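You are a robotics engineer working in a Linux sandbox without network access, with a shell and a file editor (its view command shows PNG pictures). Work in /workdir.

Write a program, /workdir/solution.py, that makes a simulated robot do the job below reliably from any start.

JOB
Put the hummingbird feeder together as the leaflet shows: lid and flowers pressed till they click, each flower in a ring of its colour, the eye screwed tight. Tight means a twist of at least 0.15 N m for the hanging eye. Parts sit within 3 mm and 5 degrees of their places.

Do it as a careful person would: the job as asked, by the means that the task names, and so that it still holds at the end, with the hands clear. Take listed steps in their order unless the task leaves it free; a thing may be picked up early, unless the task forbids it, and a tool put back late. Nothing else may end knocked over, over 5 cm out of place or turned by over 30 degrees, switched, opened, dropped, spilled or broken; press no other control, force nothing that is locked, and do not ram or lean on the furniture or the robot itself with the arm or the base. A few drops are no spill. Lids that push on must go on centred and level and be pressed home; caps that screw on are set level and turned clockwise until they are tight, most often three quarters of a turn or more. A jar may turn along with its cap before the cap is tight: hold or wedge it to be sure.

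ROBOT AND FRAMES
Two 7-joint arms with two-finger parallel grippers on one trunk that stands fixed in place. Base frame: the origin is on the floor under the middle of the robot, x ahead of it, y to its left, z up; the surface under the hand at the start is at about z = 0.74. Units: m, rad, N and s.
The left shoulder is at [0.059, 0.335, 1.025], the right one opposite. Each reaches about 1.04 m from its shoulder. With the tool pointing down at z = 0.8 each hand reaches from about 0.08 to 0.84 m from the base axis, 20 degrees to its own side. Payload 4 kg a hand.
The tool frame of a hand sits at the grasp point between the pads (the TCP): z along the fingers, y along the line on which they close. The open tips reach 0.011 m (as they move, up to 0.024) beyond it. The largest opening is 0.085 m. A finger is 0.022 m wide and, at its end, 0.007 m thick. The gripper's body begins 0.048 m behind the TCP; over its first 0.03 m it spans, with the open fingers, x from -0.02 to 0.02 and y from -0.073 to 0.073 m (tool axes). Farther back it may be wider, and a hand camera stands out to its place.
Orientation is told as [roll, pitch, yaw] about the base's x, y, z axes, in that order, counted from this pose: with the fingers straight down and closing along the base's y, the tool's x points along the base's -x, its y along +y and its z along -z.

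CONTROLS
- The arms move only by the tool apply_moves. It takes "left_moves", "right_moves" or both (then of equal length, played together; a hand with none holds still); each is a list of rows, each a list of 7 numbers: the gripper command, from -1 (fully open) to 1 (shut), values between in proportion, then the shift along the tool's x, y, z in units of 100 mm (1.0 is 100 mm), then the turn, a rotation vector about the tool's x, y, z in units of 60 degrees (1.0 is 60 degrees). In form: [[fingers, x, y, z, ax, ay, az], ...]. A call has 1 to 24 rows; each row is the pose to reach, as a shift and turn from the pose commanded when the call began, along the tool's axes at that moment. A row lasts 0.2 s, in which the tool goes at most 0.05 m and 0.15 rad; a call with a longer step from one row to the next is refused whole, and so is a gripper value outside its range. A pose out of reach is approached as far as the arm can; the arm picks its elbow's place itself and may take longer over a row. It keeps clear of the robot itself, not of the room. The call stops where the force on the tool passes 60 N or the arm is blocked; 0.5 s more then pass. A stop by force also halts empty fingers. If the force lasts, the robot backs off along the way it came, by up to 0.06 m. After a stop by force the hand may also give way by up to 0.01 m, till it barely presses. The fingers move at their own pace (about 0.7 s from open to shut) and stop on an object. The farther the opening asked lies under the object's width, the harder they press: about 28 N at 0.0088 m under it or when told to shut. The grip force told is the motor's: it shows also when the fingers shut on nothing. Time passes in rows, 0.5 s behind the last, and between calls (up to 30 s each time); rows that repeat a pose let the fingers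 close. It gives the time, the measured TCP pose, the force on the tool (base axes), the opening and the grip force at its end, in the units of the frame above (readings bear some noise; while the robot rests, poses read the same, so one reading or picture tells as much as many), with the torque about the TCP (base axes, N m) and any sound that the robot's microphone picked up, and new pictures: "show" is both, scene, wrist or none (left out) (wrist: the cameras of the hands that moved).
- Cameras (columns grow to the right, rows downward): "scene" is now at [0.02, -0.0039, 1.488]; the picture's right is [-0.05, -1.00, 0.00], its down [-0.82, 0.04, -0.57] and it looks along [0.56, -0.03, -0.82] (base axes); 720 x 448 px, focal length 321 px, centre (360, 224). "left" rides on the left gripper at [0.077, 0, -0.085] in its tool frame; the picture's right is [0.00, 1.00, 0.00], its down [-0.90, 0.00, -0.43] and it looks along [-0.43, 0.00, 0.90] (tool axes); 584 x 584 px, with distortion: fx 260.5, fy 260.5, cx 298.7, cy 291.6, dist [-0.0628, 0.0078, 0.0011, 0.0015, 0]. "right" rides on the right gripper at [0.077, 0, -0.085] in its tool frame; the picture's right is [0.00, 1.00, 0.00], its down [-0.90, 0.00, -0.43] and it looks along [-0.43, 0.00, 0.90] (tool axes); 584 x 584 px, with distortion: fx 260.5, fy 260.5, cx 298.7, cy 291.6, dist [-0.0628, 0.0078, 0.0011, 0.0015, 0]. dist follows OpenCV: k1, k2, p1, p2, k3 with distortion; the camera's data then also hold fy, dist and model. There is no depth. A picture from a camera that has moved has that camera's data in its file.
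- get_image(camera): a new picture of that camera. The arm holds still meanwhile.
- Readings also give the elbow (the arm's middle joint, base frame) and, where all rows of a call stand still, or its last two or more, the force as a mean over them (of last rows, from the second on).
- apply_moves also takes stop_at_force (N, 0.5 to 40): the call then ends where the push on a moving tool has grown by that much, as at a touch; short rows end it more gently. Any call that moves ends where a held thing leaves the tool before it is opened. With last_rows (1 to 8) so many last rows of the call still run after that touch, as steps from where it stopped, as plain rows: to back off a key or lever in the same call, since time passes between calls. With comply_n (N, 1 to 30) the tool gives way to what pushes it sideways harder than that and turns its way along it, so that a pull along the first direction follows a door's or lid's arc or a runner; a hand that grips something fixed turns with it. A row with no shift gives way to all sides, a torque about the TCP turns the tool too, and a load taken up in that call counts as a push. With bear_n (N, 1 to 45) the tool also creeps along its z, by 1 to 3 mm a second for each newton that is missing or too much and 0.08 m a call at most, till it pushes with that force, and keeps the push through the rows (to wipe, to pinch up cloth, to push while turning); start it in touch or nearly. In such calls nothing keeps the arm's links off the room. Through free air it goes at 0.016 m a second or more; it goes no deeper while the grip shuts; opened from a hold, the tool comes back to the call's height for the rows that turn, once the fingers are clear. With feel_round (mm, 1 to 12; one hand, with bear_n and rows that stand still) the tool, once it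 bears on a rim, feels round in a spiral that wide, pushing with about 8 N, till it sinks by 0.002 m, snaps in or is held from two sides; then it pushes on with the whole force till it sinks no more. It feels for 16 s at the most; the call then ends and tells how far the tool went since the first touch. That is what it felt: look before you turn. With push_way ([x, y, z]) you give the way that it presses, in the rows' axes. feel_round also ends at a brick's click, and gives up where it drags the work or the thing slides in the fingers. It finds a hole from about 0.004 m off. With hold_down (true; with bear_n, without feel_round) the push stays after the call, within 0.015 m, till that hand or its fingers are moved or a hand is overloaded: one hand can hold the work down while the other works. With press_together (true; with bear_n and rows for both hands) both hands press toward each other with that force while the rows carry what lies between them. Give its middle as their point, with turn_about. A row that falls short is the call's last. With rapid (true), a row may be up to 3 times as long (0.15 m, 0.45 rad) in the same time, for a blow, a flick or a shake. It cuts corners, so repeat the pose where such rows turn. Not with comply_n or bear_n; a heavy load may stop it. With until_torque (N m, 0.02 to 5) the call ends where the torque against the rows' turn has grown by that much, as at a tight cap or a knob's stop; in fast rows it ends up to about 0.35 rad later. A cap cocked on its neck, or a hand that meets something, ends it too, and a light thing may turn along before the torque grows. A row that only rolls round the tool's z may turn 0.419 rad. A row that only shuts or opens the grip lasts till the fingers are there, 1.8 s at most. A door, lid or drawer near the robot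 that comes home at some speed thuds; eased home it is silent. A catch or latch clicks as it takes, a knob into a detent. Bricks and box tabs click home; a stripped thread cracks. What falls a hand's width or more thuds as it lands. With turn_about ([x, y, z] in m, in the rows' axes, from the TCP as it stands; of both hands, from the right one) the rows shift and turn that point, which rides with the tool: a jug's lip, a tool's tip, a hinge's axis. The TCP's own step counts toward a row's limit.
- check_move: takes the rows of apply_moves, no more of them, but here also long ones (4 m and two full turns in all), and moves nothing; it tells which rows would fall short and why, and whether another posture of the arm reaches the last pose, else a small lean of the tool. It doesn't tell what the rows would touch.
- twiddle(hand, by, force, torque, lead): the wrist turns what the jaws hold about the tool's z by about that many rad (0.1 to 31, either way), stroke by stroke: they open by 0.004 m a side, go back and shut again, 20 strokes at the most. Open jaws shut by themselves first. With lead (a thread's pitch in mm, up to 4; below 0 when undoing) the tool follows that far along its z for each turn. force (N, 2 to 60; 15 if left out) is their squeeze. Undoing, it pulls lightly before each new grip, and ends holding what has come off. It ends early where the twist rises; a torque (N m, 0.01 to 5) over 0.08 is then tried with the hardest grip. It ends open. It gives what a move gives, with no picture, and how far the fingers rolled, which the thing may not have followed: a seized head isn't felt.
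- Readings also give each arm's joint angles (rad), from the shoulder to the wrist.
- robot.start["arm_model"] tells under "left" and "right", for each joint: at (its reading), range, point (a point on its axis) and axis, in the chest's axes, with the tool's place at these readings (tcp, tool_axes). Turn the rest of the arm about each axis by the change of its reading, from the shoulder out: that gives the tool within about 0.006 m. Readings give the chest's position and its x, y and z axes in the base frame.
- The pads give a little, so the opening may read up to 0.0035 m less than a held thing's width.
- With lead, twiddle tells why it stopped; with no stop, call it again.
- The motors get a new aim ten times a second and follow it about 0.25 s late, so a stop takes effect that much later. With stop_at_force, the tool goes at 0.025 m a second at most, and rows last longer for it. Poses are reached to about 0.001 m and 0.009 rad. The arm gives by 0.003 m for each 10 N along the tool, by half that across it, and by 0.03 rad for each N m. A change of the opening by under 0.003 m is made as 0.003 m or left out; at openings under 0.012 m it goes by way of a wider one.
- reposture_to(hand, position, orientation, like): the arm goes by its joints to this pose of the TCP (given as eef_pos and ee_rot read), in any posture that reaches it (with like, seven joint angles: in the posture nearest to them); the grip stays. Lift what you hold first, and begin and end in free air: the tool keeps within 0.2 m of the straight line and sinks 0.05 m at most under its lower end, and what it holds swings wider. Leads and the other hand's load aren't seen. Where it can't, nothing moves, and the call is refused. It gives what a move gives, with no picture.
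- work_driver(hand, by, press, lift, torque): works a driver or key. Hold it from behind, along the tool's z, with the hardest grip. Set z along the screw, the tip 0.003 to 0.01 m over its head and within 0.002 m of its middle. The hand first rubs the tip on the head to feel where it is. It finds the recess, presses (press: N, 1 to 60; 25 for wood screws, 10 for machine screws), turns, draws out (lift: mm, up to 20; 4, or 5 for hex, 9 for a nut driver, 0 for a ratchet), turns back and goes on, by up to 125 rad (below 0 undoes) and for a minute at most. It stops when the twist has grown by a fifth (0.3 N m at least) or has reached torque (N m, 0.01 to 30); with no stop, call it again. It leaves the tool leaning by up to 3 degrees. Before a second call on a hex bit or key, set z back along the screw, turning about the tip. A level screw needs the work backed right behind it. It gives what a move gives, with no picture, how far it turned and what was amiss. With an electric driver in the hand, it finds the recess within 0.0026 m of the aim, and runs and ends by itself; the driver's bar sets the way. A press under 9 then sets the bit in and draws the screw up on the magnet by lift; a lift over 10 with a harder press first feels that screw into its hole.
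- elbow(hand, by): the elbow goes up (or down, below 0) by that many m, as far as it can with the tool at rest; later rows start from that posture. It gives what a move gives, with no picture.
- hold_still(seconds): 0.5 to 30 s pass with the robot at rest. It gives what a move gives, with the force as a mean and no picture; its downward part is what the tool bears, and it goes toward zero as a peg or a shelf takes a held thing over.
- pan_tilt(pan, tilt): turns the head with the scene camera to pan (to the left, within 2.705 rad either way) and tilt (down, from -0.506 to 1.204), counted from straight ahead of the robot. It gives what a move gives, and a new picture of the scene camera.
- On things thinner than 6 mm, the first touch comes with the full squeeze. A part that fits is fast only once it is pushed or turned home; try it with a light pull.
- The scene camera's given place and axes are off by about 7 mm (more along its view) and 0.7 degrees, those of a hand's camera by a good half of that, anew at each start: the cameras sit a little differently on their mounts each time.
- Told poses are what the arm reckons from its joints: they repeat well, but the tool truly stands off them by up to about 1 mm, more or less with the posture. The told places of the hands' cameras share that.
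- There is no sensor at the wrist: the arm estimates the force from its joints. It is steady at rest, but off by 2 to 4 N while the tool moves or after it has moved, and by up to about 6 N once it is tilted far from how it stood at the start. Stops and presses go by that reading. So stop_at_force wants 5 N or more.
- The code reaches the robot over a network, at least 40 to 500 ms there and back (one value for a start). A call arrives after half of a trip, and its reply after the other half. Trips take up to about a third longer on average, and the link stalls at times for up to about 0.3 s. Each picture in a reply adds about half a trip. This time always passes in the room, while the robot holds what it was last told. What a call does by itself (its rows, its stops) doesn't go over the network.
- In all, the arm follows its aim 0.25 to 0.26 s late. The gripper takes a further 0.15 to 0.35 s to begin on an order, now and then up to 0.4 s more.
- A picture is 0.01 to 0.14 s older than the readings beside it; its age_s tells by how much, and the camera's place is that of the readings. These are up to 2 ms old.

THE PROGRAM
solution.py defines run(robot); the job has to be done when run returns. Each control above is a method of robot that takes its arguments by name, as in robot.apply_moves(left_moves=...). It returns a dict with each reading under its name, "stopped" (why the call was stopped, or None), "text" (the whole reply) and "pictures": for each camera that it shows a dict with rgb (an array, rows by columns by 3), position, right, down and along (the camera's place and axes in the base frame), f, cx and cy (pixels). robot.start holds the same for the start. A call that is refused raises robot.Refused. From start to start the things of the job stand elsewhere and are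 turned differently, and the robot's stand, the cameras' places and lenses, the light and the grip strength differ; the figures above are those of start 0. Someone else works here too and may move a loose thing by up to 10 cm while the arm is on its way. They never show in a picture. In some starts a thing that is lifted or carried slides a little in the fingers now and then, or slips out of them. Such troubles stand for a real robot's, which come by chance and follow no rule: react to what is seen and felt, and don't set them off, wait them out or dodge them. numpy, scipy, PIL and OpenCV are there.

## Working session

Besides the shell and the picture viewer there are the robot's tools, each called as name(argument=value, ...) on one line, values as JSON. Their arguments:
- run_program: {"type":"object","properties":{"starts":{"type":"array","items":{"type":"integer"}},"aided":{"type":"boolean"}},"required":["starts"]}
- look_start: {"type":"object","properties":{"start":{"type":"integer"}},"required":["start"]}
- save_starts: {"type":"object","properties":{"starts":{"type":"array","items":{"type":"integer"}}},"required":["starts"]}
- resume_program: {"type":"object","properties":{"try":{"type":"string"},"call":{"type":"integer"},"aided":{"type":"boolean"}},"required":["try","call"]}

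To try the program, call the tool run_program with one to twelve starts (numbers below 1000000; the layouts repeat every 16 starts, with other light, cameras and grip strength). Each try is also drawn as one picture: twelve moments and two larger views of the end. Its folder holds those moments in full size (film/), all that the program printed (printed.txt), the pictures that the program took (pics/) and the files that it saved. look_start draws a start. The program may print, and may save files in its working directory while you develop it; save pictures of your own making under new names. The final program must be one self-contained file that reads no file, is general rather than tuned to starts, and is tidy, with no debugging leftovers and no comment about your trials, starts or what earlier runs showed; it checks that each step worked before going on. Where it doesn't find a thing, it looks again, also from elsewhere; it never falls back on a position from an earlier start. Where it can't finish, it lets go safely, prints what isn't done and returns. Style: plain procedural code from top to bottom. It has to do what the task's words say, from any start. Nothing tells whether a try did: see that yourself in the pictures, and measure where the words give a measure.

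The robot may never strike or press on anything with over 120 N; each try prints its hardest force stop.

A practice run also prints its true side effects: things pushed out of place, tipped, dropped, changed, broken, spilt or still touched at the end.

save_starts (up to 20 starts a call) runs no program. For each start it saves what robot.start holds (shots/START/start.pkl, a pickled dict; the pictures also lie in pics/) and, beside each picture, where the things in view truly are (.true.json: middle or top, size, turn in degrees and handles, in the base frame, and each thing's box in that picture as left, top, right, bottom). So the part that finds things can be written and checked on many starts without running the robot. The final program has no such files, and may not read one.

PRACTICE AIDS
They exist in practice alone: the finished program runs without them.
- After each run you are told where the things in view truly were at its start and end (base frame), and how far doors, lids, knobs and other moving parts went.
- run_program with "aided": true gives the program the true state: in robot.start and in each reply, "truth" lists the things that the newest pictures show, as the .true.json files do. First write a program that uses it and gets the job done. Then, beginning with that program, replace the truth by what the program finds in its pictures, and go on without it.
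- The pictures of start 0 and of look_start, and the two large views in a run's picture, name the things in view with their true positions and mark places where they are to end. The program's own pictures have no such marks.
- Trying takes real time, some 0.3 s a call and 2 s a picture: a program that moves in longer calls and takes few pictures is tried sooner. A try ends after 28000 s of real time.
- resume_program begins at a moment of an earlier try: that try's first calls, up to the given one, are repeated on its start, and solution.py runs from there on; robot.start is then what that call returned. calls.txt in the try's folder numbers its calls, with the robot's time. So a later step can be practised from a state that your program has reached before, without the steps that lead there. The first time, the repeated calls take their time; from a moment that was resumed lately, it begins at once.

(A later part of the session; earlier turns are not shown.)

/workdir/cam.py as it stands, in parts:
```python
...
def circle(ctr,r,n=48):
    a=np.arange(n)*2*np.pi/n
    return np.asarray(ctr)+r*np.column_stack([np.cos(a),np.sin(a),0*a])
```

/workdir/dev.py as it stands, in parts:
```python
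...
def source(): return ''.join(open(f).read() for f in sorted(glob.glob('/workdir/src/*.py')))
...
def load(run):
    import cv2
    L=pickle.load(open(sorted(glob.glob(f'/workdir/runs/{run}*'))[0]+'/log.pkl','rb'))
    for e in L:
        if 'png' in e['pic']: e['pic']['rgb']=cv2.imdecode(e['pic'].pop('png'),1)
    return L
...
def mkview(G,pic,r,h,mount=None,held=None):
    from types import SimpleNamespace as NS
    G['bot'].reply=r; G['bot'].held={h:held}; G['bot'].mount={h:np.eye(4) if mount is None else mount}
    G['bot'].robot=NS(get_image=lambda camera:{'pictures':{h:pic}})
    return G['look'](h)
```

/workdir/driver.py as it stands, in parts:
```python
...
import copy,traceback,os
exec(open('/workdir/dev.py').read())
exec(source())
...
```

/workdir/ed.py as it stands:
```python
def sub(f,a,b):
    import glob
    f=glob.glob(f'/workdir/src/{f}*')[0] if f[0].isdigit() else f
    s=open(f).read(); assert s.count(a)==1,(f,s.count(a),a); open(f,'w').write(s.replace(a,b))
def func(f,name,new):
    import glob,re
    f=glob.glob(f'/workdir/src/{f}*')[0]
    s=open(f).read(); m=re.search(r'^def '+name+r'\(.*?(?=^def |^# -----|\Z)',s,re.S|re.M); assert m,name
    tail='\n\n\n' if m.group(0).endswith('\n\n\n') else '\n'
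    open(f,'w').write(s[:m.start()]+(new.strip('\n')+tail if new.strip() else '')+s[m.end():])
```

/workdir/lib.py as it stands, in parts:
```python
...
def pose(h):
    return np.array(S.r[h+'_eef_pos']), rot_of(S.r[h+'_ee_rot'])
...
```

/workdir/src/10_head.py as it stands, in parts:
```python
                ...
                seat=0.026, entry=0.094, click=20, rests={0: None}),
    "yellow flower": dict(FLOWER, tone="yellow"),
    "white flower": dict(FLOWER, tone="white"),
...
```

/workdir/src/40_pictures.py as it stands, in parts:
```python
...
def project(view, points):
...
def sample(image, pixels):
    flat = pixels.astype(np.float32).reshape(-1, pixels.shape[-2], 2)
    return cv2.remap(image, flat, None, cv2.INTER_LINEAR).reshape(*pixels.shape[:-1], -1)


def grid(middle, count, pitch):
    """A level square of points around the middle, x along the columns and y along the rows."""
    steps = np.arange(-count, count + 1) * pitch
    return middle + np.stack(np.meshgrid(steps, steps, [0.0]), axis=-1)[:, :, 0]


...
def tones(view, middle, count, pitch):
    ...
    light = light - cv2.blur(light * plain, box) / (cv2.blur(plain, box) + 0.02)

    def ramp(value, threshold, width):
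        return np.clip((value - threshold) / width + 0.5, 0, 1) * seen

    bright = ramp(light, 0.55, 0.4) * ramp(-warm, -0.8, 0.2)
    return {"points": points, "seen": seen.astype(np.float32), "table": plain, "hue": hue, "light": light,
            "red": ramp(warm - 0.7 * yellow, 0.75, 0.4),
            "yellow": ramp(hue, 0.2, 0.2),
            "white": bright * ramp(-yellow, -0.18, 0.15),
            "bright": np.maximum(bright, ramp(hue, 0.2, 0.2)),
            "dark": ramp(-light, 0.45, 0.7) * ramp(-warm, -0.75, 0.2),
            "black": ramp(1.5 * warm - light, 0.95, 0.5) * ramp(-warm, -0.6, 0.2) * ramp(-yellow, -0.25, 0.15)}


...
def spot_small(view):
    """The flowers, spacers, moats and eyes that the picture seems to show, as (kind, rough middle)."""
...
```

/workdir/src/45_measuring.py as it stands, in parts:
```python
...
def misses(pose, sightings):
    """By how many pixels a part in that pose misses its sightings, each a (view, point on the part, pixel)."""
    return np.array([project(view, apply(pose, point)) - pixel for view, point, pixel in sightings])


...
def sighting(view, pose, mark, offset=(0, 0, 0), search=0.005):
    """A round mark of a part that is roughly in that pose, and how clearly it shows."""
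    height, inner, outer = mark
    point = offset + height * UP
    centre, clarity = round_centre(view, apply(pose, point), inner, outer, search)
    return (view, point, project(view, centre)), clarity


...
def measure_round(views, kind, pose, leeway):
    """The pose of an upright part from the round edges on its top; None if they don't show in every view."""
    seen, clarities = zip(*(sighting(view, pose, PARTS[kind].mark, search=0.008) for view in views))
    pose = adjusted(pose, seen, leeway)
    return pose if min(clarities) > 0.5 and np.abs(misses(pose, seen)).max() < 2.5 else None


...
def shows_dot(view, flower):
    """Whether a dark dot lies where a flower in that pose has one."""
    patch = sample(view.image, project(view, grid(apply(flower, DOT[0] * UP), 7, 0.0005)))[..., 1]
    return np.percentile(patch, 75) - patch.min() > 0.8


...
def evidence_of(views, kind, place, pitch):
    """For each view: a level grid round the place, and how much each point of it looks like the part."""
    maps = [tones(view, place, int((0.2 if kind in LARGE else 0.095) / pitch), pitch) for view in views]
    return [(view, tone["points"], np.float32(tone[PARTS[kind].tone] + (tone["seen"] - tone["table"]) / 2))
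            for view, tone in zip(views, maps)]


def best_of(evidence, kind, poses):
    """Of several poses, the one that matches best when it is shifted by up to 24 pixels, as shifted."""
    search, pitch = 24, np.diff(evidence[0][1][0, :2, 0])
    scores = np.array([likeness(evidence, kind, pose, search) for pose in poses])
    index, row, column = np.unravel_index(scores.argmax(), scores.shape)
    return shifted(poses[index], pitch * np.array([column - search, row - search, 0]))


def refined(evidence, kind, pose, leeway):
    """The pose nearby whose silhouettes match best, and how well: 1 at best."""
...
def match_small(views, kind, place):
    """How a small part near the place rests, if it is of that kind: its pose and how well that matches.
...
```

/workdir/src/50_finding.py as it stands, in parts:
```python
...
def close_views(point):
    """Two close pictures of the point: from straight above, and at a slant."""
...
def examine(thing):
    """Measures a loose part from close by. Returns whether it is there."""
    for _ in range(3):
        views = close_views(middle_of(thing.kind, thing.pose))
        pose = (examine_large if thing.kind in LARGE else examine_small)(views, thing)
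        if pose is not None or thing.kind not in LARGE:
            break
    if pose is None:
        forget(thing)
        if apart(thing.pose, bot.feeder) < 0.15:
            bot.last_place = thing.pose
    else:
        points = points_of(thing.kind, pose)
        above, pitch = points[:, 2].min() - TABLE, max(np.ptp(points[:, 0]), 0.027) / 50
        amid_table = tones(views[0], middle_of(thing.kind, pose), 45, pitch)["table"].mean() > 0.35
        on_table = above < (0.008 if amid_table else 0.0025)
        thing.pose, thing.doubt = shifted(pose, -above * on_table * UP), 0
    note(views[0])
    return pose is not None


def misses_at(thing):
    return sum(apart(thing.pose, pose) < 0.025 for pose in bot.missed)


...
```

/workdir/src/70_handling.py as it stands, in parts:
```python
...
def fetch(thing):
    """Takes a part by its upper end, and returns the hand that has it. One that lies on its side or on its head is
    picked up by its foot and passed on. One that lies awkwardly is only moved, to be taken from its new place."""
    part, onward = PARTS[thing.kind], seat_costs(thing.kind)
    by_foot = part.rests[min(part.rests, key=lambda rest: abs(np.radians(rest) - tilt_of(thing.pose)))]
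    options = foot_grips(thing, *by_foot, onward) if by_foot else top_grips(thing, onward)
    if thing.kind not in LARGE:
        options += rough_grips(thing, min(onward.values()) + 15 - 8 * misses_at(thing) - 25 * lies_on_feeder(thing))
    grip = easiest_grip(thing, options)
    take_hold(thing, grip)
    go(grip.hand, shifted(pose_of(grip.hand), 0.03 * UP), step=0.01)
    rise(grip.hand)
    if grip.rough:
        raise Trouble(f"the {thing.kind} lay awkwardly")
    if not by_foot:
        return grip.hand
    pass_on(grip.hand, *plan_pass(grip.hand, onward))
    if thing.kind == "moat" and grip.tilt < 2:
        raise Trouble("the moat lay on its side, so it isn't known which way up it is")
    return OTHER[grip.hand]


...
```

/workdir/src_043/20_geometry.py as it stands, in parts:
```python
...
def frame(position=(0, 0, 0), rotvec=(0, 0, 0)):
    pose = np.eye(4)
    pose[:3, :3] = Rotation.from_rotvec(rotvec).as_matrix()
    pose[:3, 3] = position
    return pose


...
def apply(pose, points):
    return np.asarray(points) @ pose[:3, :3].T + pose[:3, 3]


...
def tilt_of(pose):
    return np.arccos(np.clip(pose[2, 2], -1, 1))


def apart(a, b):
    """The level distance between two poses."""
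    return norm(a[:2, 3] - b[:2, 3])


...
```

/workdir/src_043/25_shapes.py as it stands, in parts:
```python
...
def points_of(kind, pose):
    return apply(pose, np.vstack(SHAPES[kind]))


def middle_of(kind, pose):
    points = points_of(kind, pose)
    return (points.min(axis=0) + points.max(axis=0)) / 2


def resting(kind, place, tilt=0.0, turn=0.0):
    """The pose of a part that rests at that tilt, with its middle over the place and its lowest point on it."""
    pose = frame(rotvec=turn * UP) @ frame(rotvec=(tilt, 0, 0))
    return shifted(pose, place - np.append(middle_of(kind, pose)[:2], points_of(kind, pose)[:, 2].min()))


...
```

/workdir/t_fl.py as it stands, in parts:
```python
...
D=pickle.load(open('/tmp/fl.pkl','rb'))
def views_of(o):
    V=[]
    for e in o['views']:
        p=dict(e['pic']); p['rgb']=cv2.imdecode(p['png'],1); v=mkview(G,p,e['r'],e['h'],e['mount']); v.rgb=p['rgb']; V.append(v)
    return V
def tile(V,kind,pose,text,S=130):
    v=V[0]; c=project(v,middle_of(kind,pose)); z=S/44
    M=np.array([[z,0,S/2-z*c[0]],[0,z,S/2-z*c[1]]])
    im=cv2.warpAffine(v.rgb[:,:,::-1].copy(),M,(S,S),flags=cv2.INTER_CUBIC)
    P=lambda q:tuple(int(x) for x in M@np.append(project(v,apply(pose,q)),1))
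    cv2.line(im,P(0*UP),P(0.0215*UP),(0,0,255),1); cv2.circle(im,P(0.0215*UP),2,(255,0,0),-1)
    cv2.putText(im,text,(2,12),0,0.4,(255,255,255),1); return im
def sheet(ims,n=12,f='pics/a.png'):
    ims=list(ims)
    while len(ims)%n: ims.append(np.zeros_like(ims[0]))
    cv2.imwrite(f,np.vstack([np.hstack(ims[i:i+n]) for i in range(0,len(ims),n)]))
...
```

```bash
cd /workdir && cp -r src src_047 && python3 - <<'E'
from ed import *
sub('40','''            "yellow": ramp(hue, 0.2, 0.2),
''','''            "yellow": ramp(hue, 0.2, 0.2),
            "deep yellow": ramp(hue, 0.45, 0.7),
''')
sub('10','''"yellow flower": dict(FLOWER, tone="yellow")''','''"yellow flower": dict(FLOWER, tone="deep yellow")''')
E
cat > t_fl3.py <<'E'
__name__='x'
exec(open('t_fl.py').read())
k=int(sys.argv[1]); out={}
rng=np.random.default_rng(0)
for i,o in enumerate(D):
    place=o['c']+rng.uniform(-.004,.004,3)
    if i%2!=k or (o['tilt']==0 and o['kind']!='eye' and i%6>1): continue
    V=views_of(o); r={}
    for name,kind,tone in (('new','yellow flower','deep yellow'),('old','yellow flower','yellow'),('white','white flower','white'),('eye','eye','yellow')):
        PARTS[kind].tone=tone; r[name]=match_small(V,kind,place)
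    out[i]=r
pickle.dump(out,open(f'/tmp/fl3_{k}.pkl','wb'))
E
export OMP_NUM_THREADS=1; time (python3 t_fl3.py 0 & python3 t_fl3.py 1; wait)
cat > t_fl4.py <<'E'
__name__='x'
exec(open('t_fl.py').read())
R={**pickle.load(open('/tmp/fl3_0.pkl','rb')),**pickle.load(open('/tmp/fl3_1.pkl','rb'))}
from collections import defaultdict
S=defaultdict(list)
for i in sorted(R):
    o,r=D[i],R[i]; b={}
    for v in ('old','new'):
        n=max((v,'white','eye'),key=lambda n:r[n][1]); b[v]=(n,*r[n])
    S[o['kind'],o['tilt']].append([r[n][1] for n in ('old','new','white','eye')])
    ang=np.degrees(np.arccos(np.clip(b['old'][1][:3,2]@b['new'][1][:3,2],-1,1))); d=1000*norm(middle_of('spacer',b['old'][1])-middle_of('spacer',b['new'][1]))
    if ang>8 or d>2.5 or (b['old'][0]=='eye')!=(b['new'][0]=='eye') or abs(np.degrees(tilt_of(b['new'][1]))-o['tilt'])>5:
        print(i,o['run'],o['kind'],o['tilt'],*[f"| {b[v][0]} t{np.degrees(tilt_of(b[v][1])):.0f} {b[v][2]:.3f}" for v in b],round(ang),round(d,1))
for k in sorted(S): a=np.array(S[k]); print(k,len(a),'mean',a.mean(0).round(3),'min',a.min(0).round(3),'max',a.max(0).round(3))
E
python3 t_fl4.py
```

```text
1 038_start0 yellow flower 180 | old t180 0.902 | new t180 0.937 0 6.1
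2 038_start0 yellow flower 53 | old t53 0.878 | new t53 0.923 1 3.8
4 038_start0 yellow flower 53 | old t53 0.875 | new t53 0.923 0 3.4
5 038_start0 yellow flower 53 | old t53 0.872 | new t53 0.921 2 3.3
18 038_start11 yellow flower 180 | old t180 0.923 | new t180 0.953 0 3.7
27 038_start2 yellow flower 180 | old t180 0.923 | new t180 0.950 0 4.3
42 038_start4 yellow flower 53 | old t180 0.901 | new t180 0.941 0 3.1
44 038_start4 yellow flower 53 | old t180 0.899 | new t180 0.940 0 3.1
46 038_start4 yellow flower 53 | eye t0 0.879 | new t180 0.940 180 6.8
47 038_start4 yellow flower 53 | eye t0 0.888 | new t180 0.944 180 5.7
48 038_start4 yellow flower 180 | eye t0 0.882 | new t180 0.943 180 6.4
54 038_start5 yellow flower 53 | old t90 0.836 | new t90 0.862 121 6.2
62 038_start6 yellow flower 180 | white t0 1.016 | white t0 1.016 0 0.0
68 038_start7 yellow flower 180 | old t180 0.932 | new t180 0.951 0 4.9
82 038_start9 yellow flower 180 | old t180 0.927 | new t180 0.952 0 4.8
98 041_start0 yellow flower 180 | old t180 0.901 | new t180 0.939 0 5.1
129 041_start11 yellow flower 180 | old t180 0.945 | new t180 0.955 0 3.6
130 041_start11 yellow flower 53 | old t53 0.893 | new t53 0.935 0 3.1
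140 041_start2 yellow flower 180 | old t180 0.903 | new t180 0.930 0 4.7
150 041_start3 white flower 180 | white t0 0.859 | white t0 0.859 0 0.0
155 041_start4 yellow flower 53 | old t53 0.878 | new t53 0.925 5 5.0
179 041_start7 yellow flower 180 | old t180 0.923 | new t180 0.946 0 3.2
215 042_start11 eye 0 | eye t0 0.870 | new t53 0.924 53 5.5
217 042_start11 eye 0 | eye t0 0.872 | new t53 0.926 53 5.6
218 042_start11 yellow flower 180 | old t180 0.930 | new t180 0.952 0 4.6
219 042_start11 yellow flower 180 | old t180 0.839 | new t180 0.868 0 5.5
220 042_start11 yellow flower 180 | old t180 0.915 | new t180 0.945 0 5.8
221 042_start11 yellow flower 53 | old t53 0.879 | new t53 0.933 10 4.0
222 042_start11 yellow flower 180 | old t180 0.915 | new t180 0.942 0 4.6
225 042_start4 yellow flower 180 | old t180 0.896 | new t180 0.938 0 3.4
228 042_start4 yellow flower 53 | old t53 0.873 | new t53 0.923 1 4.3
229 042_start4 yellow flower 180 | old t180 0.839 | new t180 0.873 0 3.8
230 042_start4 yellow flower 180 | old t180 0.906 | new t180 0.943 0 5.2
238 042_start5 yellow flower 53 | old t53 0.896 | new t53 0.936 10 3.8
250 042_start7 yellow flower 53 | old t53 0.890 | new t53 0.941 8 0.7
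262 043_start1 white flower 53 | old t0 0.924 | new t0 0.895 0 0.4
272 044_start12 yellow flower 180 | old t180 0.919 | new t180 0.941 0 5.9
314 045_start9 yellow flower 53 | old t53 0.887 | new t53 0.931 0 5.1
317 045_start9 yellow flower 180 | old t180 0.934 | new t180 0.957 0 4.4
318 045_start9 yellow flower 180 | old t180 0.924 | new t180 0.947 0 5.9
324 046_start10 yellow flower 180 | old t180 0.935 | new t180 0.953 0 3.6
326 046_start10 yellow flower 180 | old t180 0.935 | new t180 0.954 0 3.6
334 047_start221 yellow flower 180 | old t180 0.919 | new t180 0.953 0 2.9
350 047_start229 yellow flower 53 | old t53 0.855 | new t53 0.890 76 5.3
351 047_start229 yellow flower 53 | old t53 0.851 | new t53 0.881 80 4.3
352 047_start229 yellow flower 53 | old t53 0.848 | new t53 0.883 79 3.7
353 047_start229 yellow flower 53 | old t53 0.853 | new t53 0.888 78 4.4
360 047_start231 yellow flower 180 | old t180 0.932 | new t180 0.941 0 3.5
('eye', 0) 4 mean [0.875 0.902 0.808 0.902] min [0.868 0.875 0.789 0.87 ] max [0.885 0.926 0.831 0.949]
('eye', 108) 32 mean [0.699 0.721 0.651 0.883] min [0.571 0.596 0.546 0.746] max [0.76  0.761 0.76  0.91 ]
('white flower', 0) 33 mean [1.003 1.003 1.028 0.822] min [0.786 0.786 1.001 0.464] max [1.036 1.036 1.039 0.874]
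('white flower', 53) 25 mean [0.844 0.843 0.932 0.759] min [0.342 0.344 0.78  0.395] max [0.945 0.945 0.967 0.904]
('white flower', 90) 1 mean [0.903 0.903 0.943 0.831] min [0.903 0.903 0.943 0.831] max [0.903 0.903 0.943 0.831]
('white flower', 180) 10 mean [0.861 0.861 0.919 0.698] min [0.619 0.619 0.79  0.43 ] max [0.957 0.957 0.967 0.901]
('yellow flower', 0) 44 mean [0.987 0.996 0.854 0.832] min [0.788 0.803 0.387 0.643] max [1.021 1.028 0.981 0.884]
('yellow flower', 53) 29 mean [0.874 0.914 0.753 0.829] min [0.813 0.825 0.303 0.698] max [0.907 0.945 0.875 0.888]
('yellow flower', 90) 1 mean [0.819 0.858 0.6   0.772] min [0.819 0.858 0.6   0.772] max [0.819 0.858 0.6   0.772]
('yellow flower', 180) 28 mean [0.912 0.94  0.836 0.861] min [0.839 0.868 0.426 0.728] max [0.945 0.957 1.016 0.901]
real	5m25.132s
user	9m42.395s
sys	0m2.356s
```

```bash
cd /workdir && cat > t_fl5.py <<'E'
__name__='x'
exec(open('t_fl.py').read())
R={**pickle.load(open('/tmp/fl3_0.pkl','rb')),**pickle.load(open('/tmp/fl3_1.pkl','rb'))}
ims=[]; H=[]
for i in sorted(R):
    o=D[i]
    if o['kind']=='yellow flower' and o['tilt'] in (53,90) or i in (62,215,217):
        V=views_of(o); p,s=R[i]['new']; h=[1000*(points_of('yellow flower',R[i][n][0])[:,2].min()-TABLE) for n in('old','new')]
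        ims.append(tile(V,'yellow flower',p,f"{i} t{np.degrees(tilt_of(p)):.0f} {h[0]:.0f}/{h[1]:.0f}"))
    if o['kind']=='yellow flower' and o['tilt']==180: H.append([1000*(points_of('yellow flower',R[i][n][0])[:,2].min()-TABLE) for n in('old','new')])
print(np.round(H).T)
sheet(ims)
E
python3 t_fl5.py
```

```text
[[6. 0. 0. 4. 4. 7. 5. 5. 5. 5. 3. 5. 3. 0. 4. 5. 6. 5. 7. 7. 5. 6. 4. 6. 4. 4. 6. 3.]
 [0. 0. 0. 0. 0. 4. 0. 0. 0. 0. 0. 0. 0. 0. 0. 0. 0. 0. 3. 3. 0. 0. 0. 0. 0. 0. 3. 0.]]
```

View /workdir/pics/a.png

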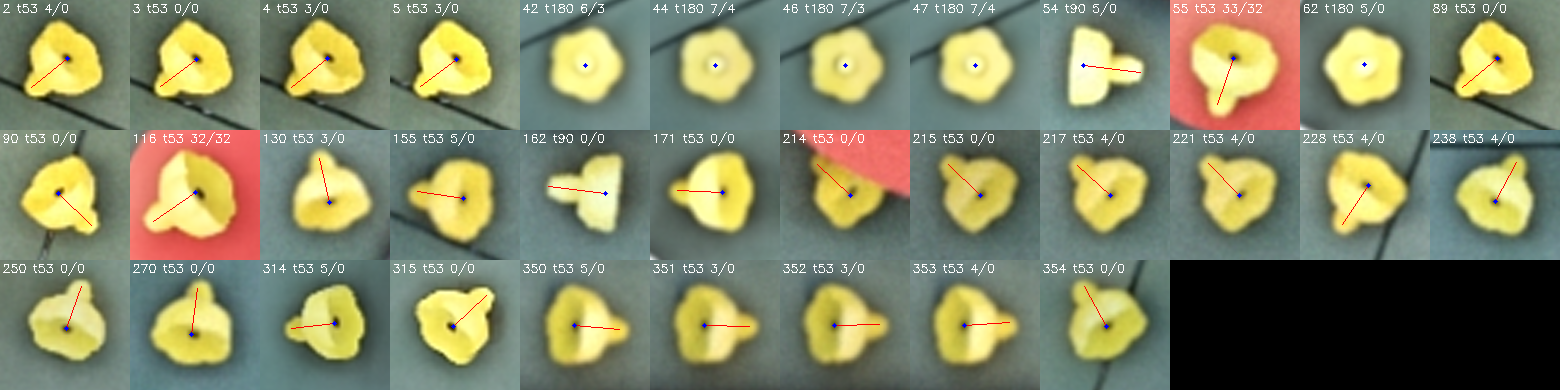

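```bash
cd /workdir && cat > t_fl6.py <<'E'
__name__='x'
exec(open('t_fl.py').read())
R={**pickle.load(open('/tmp/fl3_0.pkl','rb')),**pickle.load(open('/tmp/fl3_1.pkl','rb'))}
ims=[]
for i in (62,150,192,262):
    o=D[i]; V=views_of(o); p,s=R[i]['white']
    print(i,o['kind'],o['tilt'],o['c'],middle_of('white flower',p),np.degrees(tilt_of(p)),s,shows_dot(V[0],p),shows_dot(V[1],p))
    ims+= [tile(V,'white flower',p,f"{i}",260),tile(V[::-1],'white flower',p,f"{i}",260)]
sheet(ims,4)
# how the dot test does on upright flowers and on upside-down ones
def depth(view,flower):
    patch = sample(view.image, project(view, grid(apply(flower, DOT[0] * UP), 7, 0.0005)))[..., 1]
    return np.percentile(patch, 75) - patch.min()
up=[];down=[]
for i in R:
    o=D[i]
    if o['kind']=='eye' or o['tilt'] not in(0,180): continue
    V=views_of(o); p=R[i]['new' if o['kind'][0]=='y' else 'white'][0]
    if o['tilt']==0 and tilt_of(p)<.1: up.append(depth(V[0],p))
    if o['tilt']==180: down.append(depth(V[0],resting('white flower',np.append(o['c'][:2],TABLE))))
print(np.sort(up).round(2)); print(np.sort(down).round(2))
E
python3 t_fl6.py
```

```text
62 yellow flower 180 [0.75  0.113 0.753] [0.7255 0.1478 0.7518] 0.0 1.0157147645950317 True True
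150 white flower 180 [0.678 0.127 0.753] [0.7051 0.1053 0.7527] 0.0 0.8591328859329224 True True
192 white flower 180 [ 0.8   -0.061  0.753] [ 0.8002 -0.0611  0.7525] 180.0 0.7896285057067871 True False
262 white flower 53 [0.498 0.025 0.75 ] [0.5029 0.0291 0.754 ] 52.99999999999999 0.7800208330154419 True True
[1.16 1.2  1.21 1.27 1.28 1.42 1.52 1.6  1.63 1.64 1.64 1.67 1.67 1.68 1.69 1.7  1.71 1.71 1.71 1.74 1.76 1.76 1.79 1.79 1.81 1.82 1.83 1.83 1.83 1.83 1.84 1.84 1.84
 1.85 1.85 1.87 1.88 1.9  1.92 1.92 1.92 1.92 1.95 1.96 1.97 2.02 2.03 2.05 2.05 2.06 2.08 2.08 2.17 2.19 2.19 2.2  2.21 2.21 2.22 2.26 2.29 2.32 2.32 2.33 2.37 2.37
 2.43 2.45 2.46 2.46 2.48 2.52 2.53 2.55 2.59 2.59 2.6 ]
[0.24 0.29 0.38 0.42 0.43 0.44 0.45 0.46 0.47 0.49 0.5  0.51 0.54 0.55 0.57 0.62 0.62 0.65 0.66 0.68 0.68 0.69 0.75 0.76 0.78 0.78 0.79 0.85 0.85 0.88 0.94 0.95 0.99
 0.99 1.11 1.15 1.34 1.39]
```

View /workdir/pics/a.png

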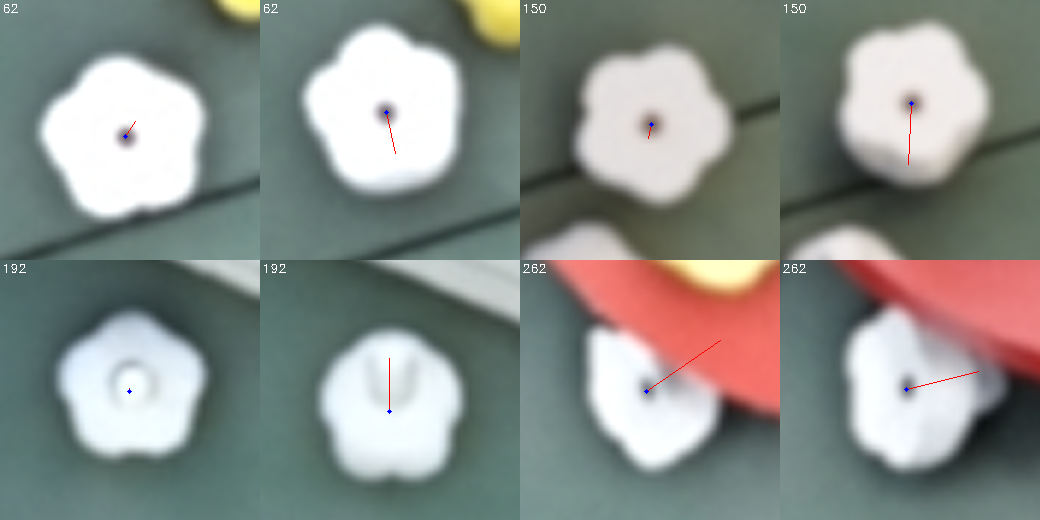

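```bash
cd /workdir && python3 - <<'E'
from ed import *
sub('70','15 - 8 * misses_at(thing)','15 - 10 * misses_at(thing)')
E
sed -n 148,225p runs/047_start231/log.txt | cut -c1-210 | grep -v "REFUSED\|CARRY"; grep -n "survey" runs/047_start231/log.txt | cut -c1-330 | head -3
cat > /tmp/v.py <<'E'
exec(open('/workdir/dev.py').read())
exec(source())
import cv2,sys
G=globals()
L=load('047_start231')
ims=[]
for e in L:
    v=mkview(G,e['pic'],e['r'],e['h'],e['mount'])
    c=np.array([0.757,-0.144,0.75]); p=project(v,c).astype(int)
    if 40<p[0]<544 and 40<p[1]<400 and e['n']<530 and apply(inv(v.pose),c)[2]>0.1:
        im=e['pic']['rgb'][p[1]-40:p[1]+40,p[0]-40:p[0]+40,::-1].copy()
        im=cv2.resize(im,(130,130),interpolation=cv2.INTER_CUBIC); cv2.putText(im,f"{e['n']} {e['tag'][:9]}",(2,12),0,0.4,(0,0,255),1); ims.append(im)
while len(ims)%12: ims.append(np.zeros_like(ims[0]))
cv2.imwrite('/workdir/pics/a.png',np.vstack([np.hstack(ims[i:i+12]) for i in range(0,len(ims),12)]))
E
python3 /tmp/v.py
```

```text
== #507 t=911 spacer
     match spacer 0.724 tilt 90 z 0.7400
  examine True spacer at [ 0.763 -0.143  0.749] tilt 90 turn 93
  pick right b-177 l-17  0.018
  again spacer at [ 0.764 -0.143  0.749] tilt 90 turn 93
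  width 0.0176
Trouble: the left hand didn't get the spacer.
    #544 985.2 apply r p [0.4203, -0.2001, 0.9996] F [-0.5, 1.3, 2.2] w 0.0 29.5  stopped in row 7 (right hand): the held thing left the tool {'heard': 'thud'}
Trouble: the spacer slipped out of the right hand.
== #545 t=986 spacer
  survey  [('spacer', 0.5, -0.44), ('eye', 0.73, -0.25), ('spacer', 0.57, -0.14), ('moat', 0.69, 0.03)]
  askew 0.2
  on feeder False 111111
     match spacer 0.661 tilt 90 z 0.7400
  examine False spacer at [ 0.573 -0.144  0.758] tilt 0 turn 0
     match spacer 0.553 tilt 90 z 0.7400
  examine False spacer at [ 0.497 -0.436  0.758] tilt 0 turn 0
     match spacer 0.673 tilt 90 z 0.7400
  examine False spacer at [ 0.565 -0.169  0.758] tilt 0 turn 0
  survey {'wide': False} [('eye', 0.73, -0.25), ('moat', 0.69, 0.03), ('spacer', 0.56, -0.15)]
  survey {'wide': True} [('spacer', 0.57, -0.17), ('eye', 0.73, -0.25), ('moat', 0.69, 0.04)]
  SHIFT 94
  askew 0.2
  PINCH [ 0.5556 -0.0383  0.852 ] 0.007
Trouble: no spacer is to be seen.
== #667 t=1242 spacer
  survey  [('spacer', 0.49, -0.44), ('eye', 0.73, -0.25), ('spacer', 0.57, -0.15), ('moat', 0.69, 0.03)]
  askew -0.3
  on feeder False 111111
     match spacer 0.868 tilt 90 z 0.7400
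  examine True spacer at [ 0.565 -0.153  0.749] tilt 90 turn 118
  pick right b-151 l0  0.018
  again spacer at [ 0.565 -0.156  0.749] tilt 90 turn 118
  width 0.0169
    #716 1350.9 apply r p [0.5421, -0.1397, 0.9504] F [1.3, 2.0, 0.9] w 0.0 32.1  stopped in row 7 (right hand): the held thing left the tool {'heard': 'thud'}
Trouble: the spacer slipped out of the right hand.
== #717 t=1352 spacer
  survey  [('spacer', 0.5, -0.44), ('eye', 0.73, -0.25), ('spacer', 0.65, -0.13), ('moat', 0.69, 0.03)]
  askew -0.3
  on feeder False 111111
     match spacer 0.904 tilt 90 z 0.7400
  examine True spacer at [ 0.645 -0.134  0.749] tilt 90 turn 78
  pick right b167 l0  0.018
  again spacer at [ 0.644 -0.135  0.749] tilt 90 turn 78
  width 0.0166
  held spacer at [ 0.448 -0.022  0.895] tilt 0 turn -16 moved [ 0.  -1.1  0. ]
  aim left b13 l38 lid at [0.552 0.004 0.778] tilt 0 turn 29
    #790 1511.9 apply l p [0.5415, 0.0026, 0.8309] F [1.2, -0.5, -0.3] w 0.0176 39.9 {'stop_at_force': 7} stopped in row 18 (left hand): FORCE 
  lower above -1.1
  askew -0.2
  on feeder spacer at [0.552 0.004 0.808] tilt 0 turn 0 111111
The spacer is in place.
== #799 t=1524 moat
     match moat 1.034 tilt 0 z 0.7412
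  examine True moat at [0.694 0.036 0.752] tilt 0 turn 0
  pick left b0 l20  0.056
  again moat at [0.693 0.035 0.752] tilt 0 turn 0
  width 0.0562
  held moat at [0.485 0.004 0.901] tilt 0 turn -1 moved [-0.1 -0.9  0. ]
  aim left b0 l20 lid at [0.552 0.005 0.778] tilt 0 turn 29
    #827 1557.2 apply l p [0.5487, 0.0055, 0.8789] F [1.2, -1.4, 0.3] w 0.0562 39.8 {'stop_at_force': 7} stopped in row 6 (left hand): FORCE 
    #828 1559.3 apply l p [0.5484, 0.0054, 0.8558] F [0.3, -0.7, 1.2] w 0.0562 39.3 {'stop_at_force': 7} stopped in row 7 (left hand): FORCE 
  lower above 0.0
  askew 0.1
  on feeder moat at [0.552 0.005 0.838] tilt 0 turn 0 111111
The moat is in place.
== #837 t=1569 eye
     match eye 0.880 tilt 108 z 0.7400
  examine True eye at [ 0.731 -0.251  0.75 ] tilt 108 turn -166
2:  survey  [('dish', 0.55, -0.04), ('lid', 0.38, 0.13), ('perch', 0.38, -0.25), ('spacer', 0.5, -0.43), ('white ', 0.68, -0.05), ('white ', 0.7, -0.12), ('eye', 0.73, -0.25), ('spacer', 0.75, -0.14), ('white ', 0.59, 0.1), ('yellow', 0.78, 0.06), ('moat', 0.69, 0.04), ('yellow', 0.69, 0.28), ('yellow', 0.52, 0.12), ('spacer', 0
33:  survey  [('perch', 0.38, -0.26), ('spacer', 0.5, -0.44), ('white ', 0.68, -0.05), ('white ', 0.71, -0.12), ('eye', 0.73, -0.25), ('spacer', 0.75, -0.15), ('yellow', 0.57, 0.16), ('white ', 0.59, 0.09), ('yellow', 0.78, 0.05), ('moat', 0.69, 0.03), ('yellow', 0.7, 0.27)]
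166:  survey  [('spacer', 0.5, -0.44), ('eye', 0.73, -0.25), ('spacer', 0.57, -0.14), ('moat', 0.69, 0.03)]
```

View /workdir/pics/a.png

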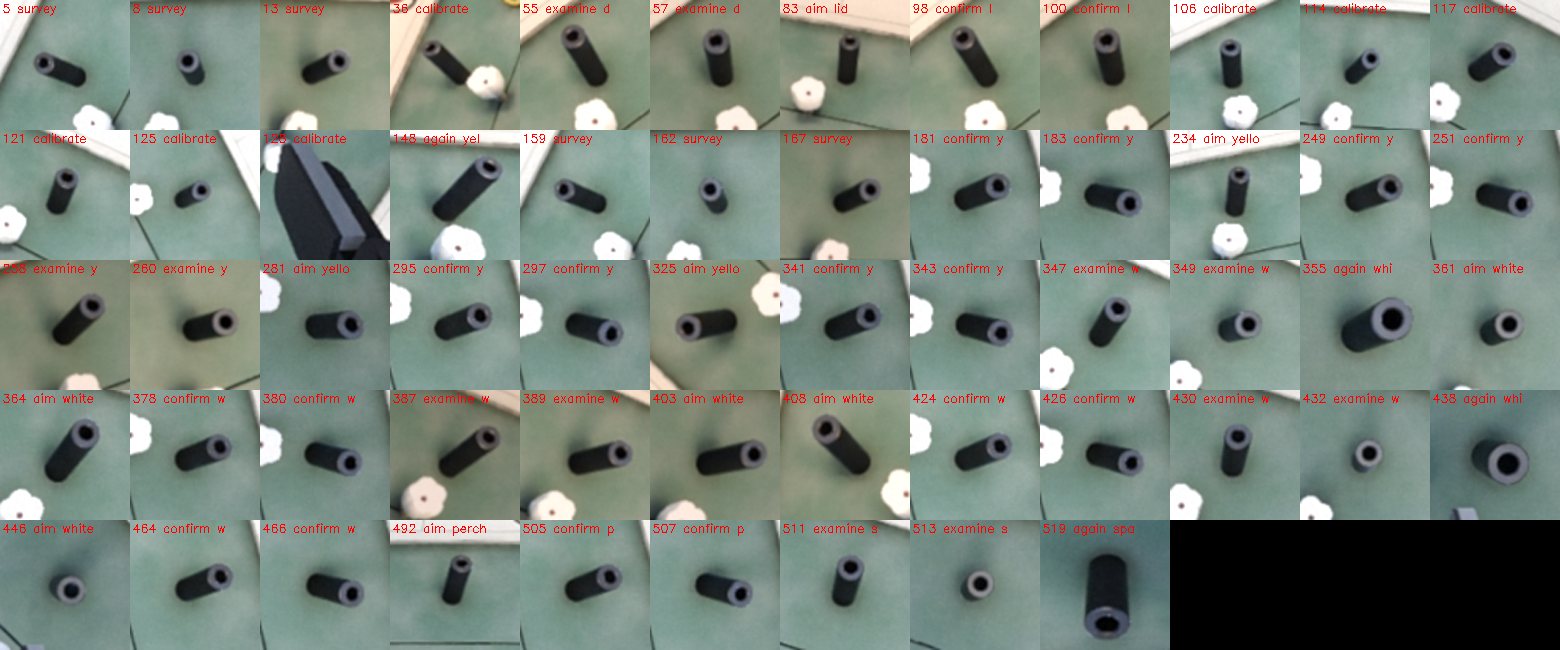

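```bash
cd /workdir && cat > /tmp/v.py <<'E'
exec(open('/workdir/dev.py').read())
exec(source())
import cv2,sys
G=globals()
L=load('047_start231')
st=pickle.load(open('runs/047_start231/state_507.pkl','rb'))
th=[t for t in st['things'] if t.kind=='spacer']; print([middle_of('spacer',t.pose) for t in th])
place=min([middle_of('spacer',t.pose) for t in th],key=lambda p:norm(p-[.755,-.145,.75]))
ims=[]
for (a,b),place in (((513,511),place),):
    views=[mkview(G,e['pic'],e['r'],e['h'],e['mount']) for n in (a,b) for e in L if e['n']==n]
    kind='spacer'
    rough, fine = (evidence_of(views, kind, np.append(place[:2], TABLE + 0.016), pitch) for pitch in (0.001, 0.0005))
    poses = [resting(kind, np.append(place[:2], TABLE + height), 0, 0) for height in (0, 0.012, 0.024, 0.036)]
    leeway = np.array([0.002, 0.002, 0.004, 0, 0, 0])
    p=best_of(rough, kind, poses); pose, score = refined(fine, kind, p, leeway)
    print(p[:3,3],pose[:3,3],score)
    seen, clar = zip(*(sighting(view, pose, PARTS[kind].mark, search=0.008) for view in views)); print(clar,misses(pose,seen))
    print(measure_round(views,kind,pose,ANY_SHIFT))
    for v,pts,sh in fine:
        ims.append(np.hstack([sample(v.image,project(v,pts))[...,2::-1]*50+128,np.dstack([sh*160]*3)]))
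cv2.imwrite('/workdir/pics/a.png',np.vstack(ims).clip(0,255).astype(np.uint8))
print([(e['n'],e['tag']) for e in L if 545<e['n']<720 and e['tag']!='survey'])
E
python3 /tmp/v.py
```

```text
[array([ 0.4956, -0.436 ,  0.7575]), array([ 0.7113, -0.1105,  0.7575]), array([ 0.7586, -0.1457,  0.7575])]
[ 0.7545 -0.1427  0.74  ] [ 0.7554 -0.1432  0.7362] 0.906277060508728
(np.float32(0.98227656), np.float32(0.9499339)) [[-0.7851  0.2069]
 [-1.0017  3.2673]]
[[ 1.      0.      0.      0.7549]
 [ 0.      1.      0.     -0.1433]
 [ 0.      0.      1.      0.7429]
 [ 0.      0.      0.      1.    ]]
[(572, 'confirm spacer'), (574, 'confirm spacer'), (578, 'examine spacer'), (580, 'examine spacer'), (584, 'examine spacer'), (586, 'examine spacer'), (590, 'examine spacer'), (592, 'examine spacer'), (652, 'shift'), (654, 'shift'), (692, 'confirm spacer'), (694, 'confirm spacer'), (700, 'examine spacer'), (702, 'examine spacer'), (708, 'again spacer')]
```

View /workdir/pics/a.png

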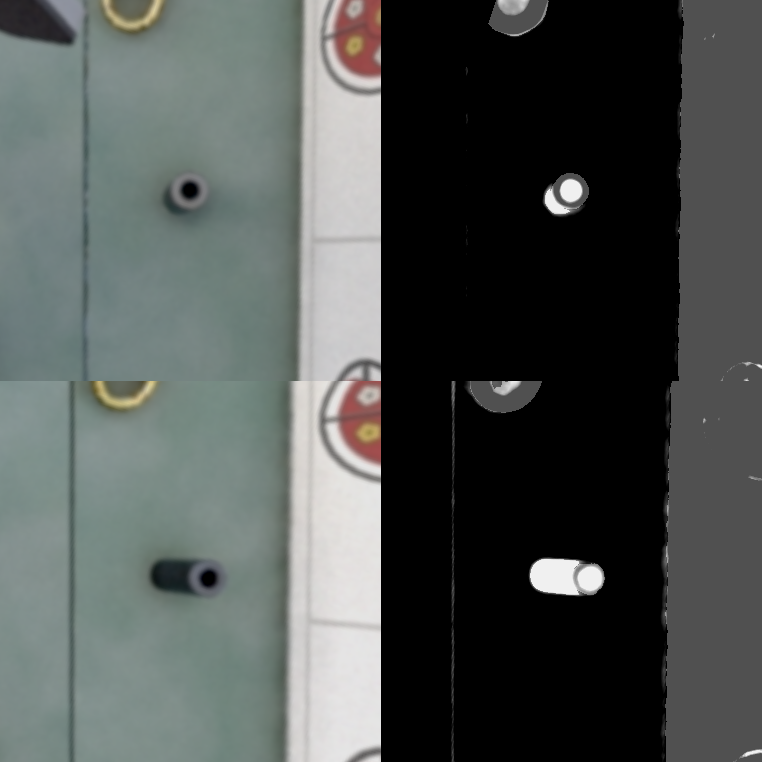

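```bash
cd /workdir && cat > /tmp/v.py <<'E'
exec(open('/workdir/dev.py').read())
exec(source())
import cv2,sys
G=globals()
L=load('047_start231')
ims=[]
for e in L:
    if e['n']<508 and e['tag'].startswith(('survey','confirm','examine')):
        v=mkview(G,e['pic'],e['r'],e['h'],e['mount'])
        for k,p in spot_small(v):
            if k=='spacer' and norm(p[:2]-[.7113,-.1105])<.01:
                print(e['n'],e['tag'],p,v.pose[:3,3]); q=project(v,p).astype(int)
                im=e['pic']['rgb'][:,:,::-1].copy(); cv2.circle(im,tuple(q),20,(0,0,255),1); ims.append(im)
cv2.imwrite('/workdir/pics/a.png',np.hstack(ims[:2]))
E
python3 /tmp/v.py
```

```text
260 examine yellow flower [ 0.7113 -0.1105  0.756 ] [0.7783 0.0485 1.0429]
```

View /workdir/pics/a.png

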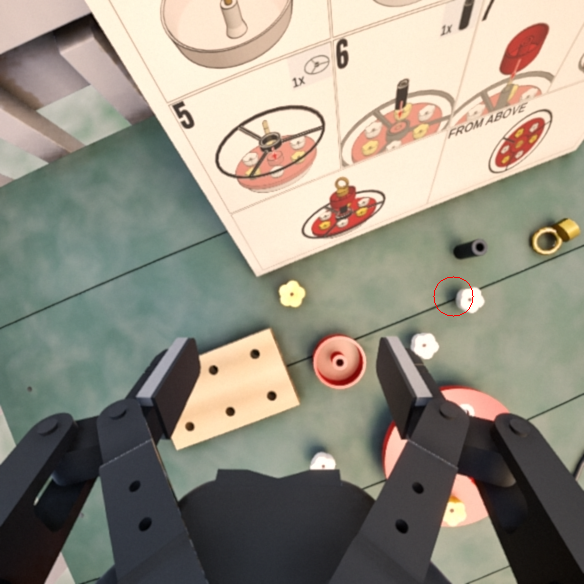

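```bash
cd /workdir && python3 - <<'E'
from ed import *
sub('50','''    """Measures a loose part from close by. Returns whether it is there."""
    for _ in range(3):
        views = close_views(middle_of(thing.kind, thing.pose))
        pose = (examine_large if thing.kind in LARGE else examine_small)(views, thing)
        if pose is not None or thing.kind not in LARGE:
            break
''','''    """Measures a loose part from close by, and again if it wasn't under the camera. Returns whether it is there."""
    for _ in range(3):
        views = close_views(middle_of(thing.kind, thing.pose))
        pose = (examine_large if thing.kind in LARGE else examine_small)(views, thing)
        thing.pose = thing.pose if pose is None else pose
        if apart(frame(middle_of(thing.kind, thing.pose)), views[0].pose) < 0.025:
            break
''')
E
python3 lint.py; grep -c "" /dev/null; grep -h "examine False \(perch\|lid\|dish\)" runs/*/log.txt | wc -l
python3 - <<'E'
import pickle,glob,numpy as np
# how often was a large part examined twice from nearly the same place
for d in sorted(glob.glob('/workdir/runs/04*')+glob.glob('/workdir/runs/03[789]*')):
    try: T=pickle.load(open(d+'/trace.pkl','rb'))
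    except Exception: continue
    runs=[];last=None
    for n,name,tag,r in T:
        if tag in('examine perch','examine lid','examine dish') and name=='reposture_to':
            if last and last[1]==tag and n-last[0]<9: print(d[-14:],tag,n)
            last=(n,tag)
E
```

```text
unused run
undefined {'floor'}
lines 1946 long [] blank runs 0
0
2
uns/041_start0 examine perch 462
uns/041_start3 examine perch 511
uns/041_start4 examine dish 59
uns/041_start5 examine perch 508
uns/041_start6 examine perch 547
uns/042_start0 examine perch 378
uns/042_start3 examine perch 427
uns/042_start5 examine perch 445
uns/042_start6 examine perch 368
uns/043_start0 examine perch 385
uns/043_start0 examine perch 500
uns/043_start0 examine perch 560
uns/043_start0 examine perch 616
uns/043_start2 examine lid 121
uns/043_start2 examine lid 127
uns/043_start2 examine lid 195
uns/043_start2 examine lid 201
uns/043_start2 examine lid 241
uns/043_start2 examine lid 281
uns/043_start2 examine lid 321
uns/043_start2 examine lid 361
uns/043_start3 examine dish 464
uns/043_start3 examine dish 494
uns/043_start5 examine perch 394
uns/043_start5 examine perch 627
uns/043_start7 examine perch 456
uns/043_start7 examine perch 573
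ns/044_start12 examine perch 800
ns/044_start15 examine perch 565
uns/044_start6 examine perch 589
uns/044_start9 examine dish 59
uns/045_start3 examine lid 176
uns/045_start3 examine lid 216
uns/045_start3 examine lid 256
uns/045_start3 examine lid 296
uns/045_start3 examine lid 336
uns/045_start5 examine perch 542
uns/045_start6 examine perch 567
s/047_start220 examine perch 384
s/047_start223 examine perch 386
s/047_start224 examine perch 379
s/047_start227 examine perch 383
s/047_start229 examine perch 637
s/047_start230 examine perch 372
```

```bash
cd /workdir && python3 - <<'E'
from ed import *
sub('50','''        if apart(frame(middle_of(thing.kind, thing.pose)), views[0].pose) < 0.025:
            break
''','''        centred = apart(frame(middle_of(thing.kind, thing.pose)), views[0].pose) < 0.025
        if centred and (pose is not None or thing.kind not in LARGE):
            break
''')
E
python3 lint.py; cat solution.py
```

```text
unused run
undefined {'floor'}
lines 1947 long [] blank runs 0
RESUME=None

exec(open('/workdir/driver.py').read())
```

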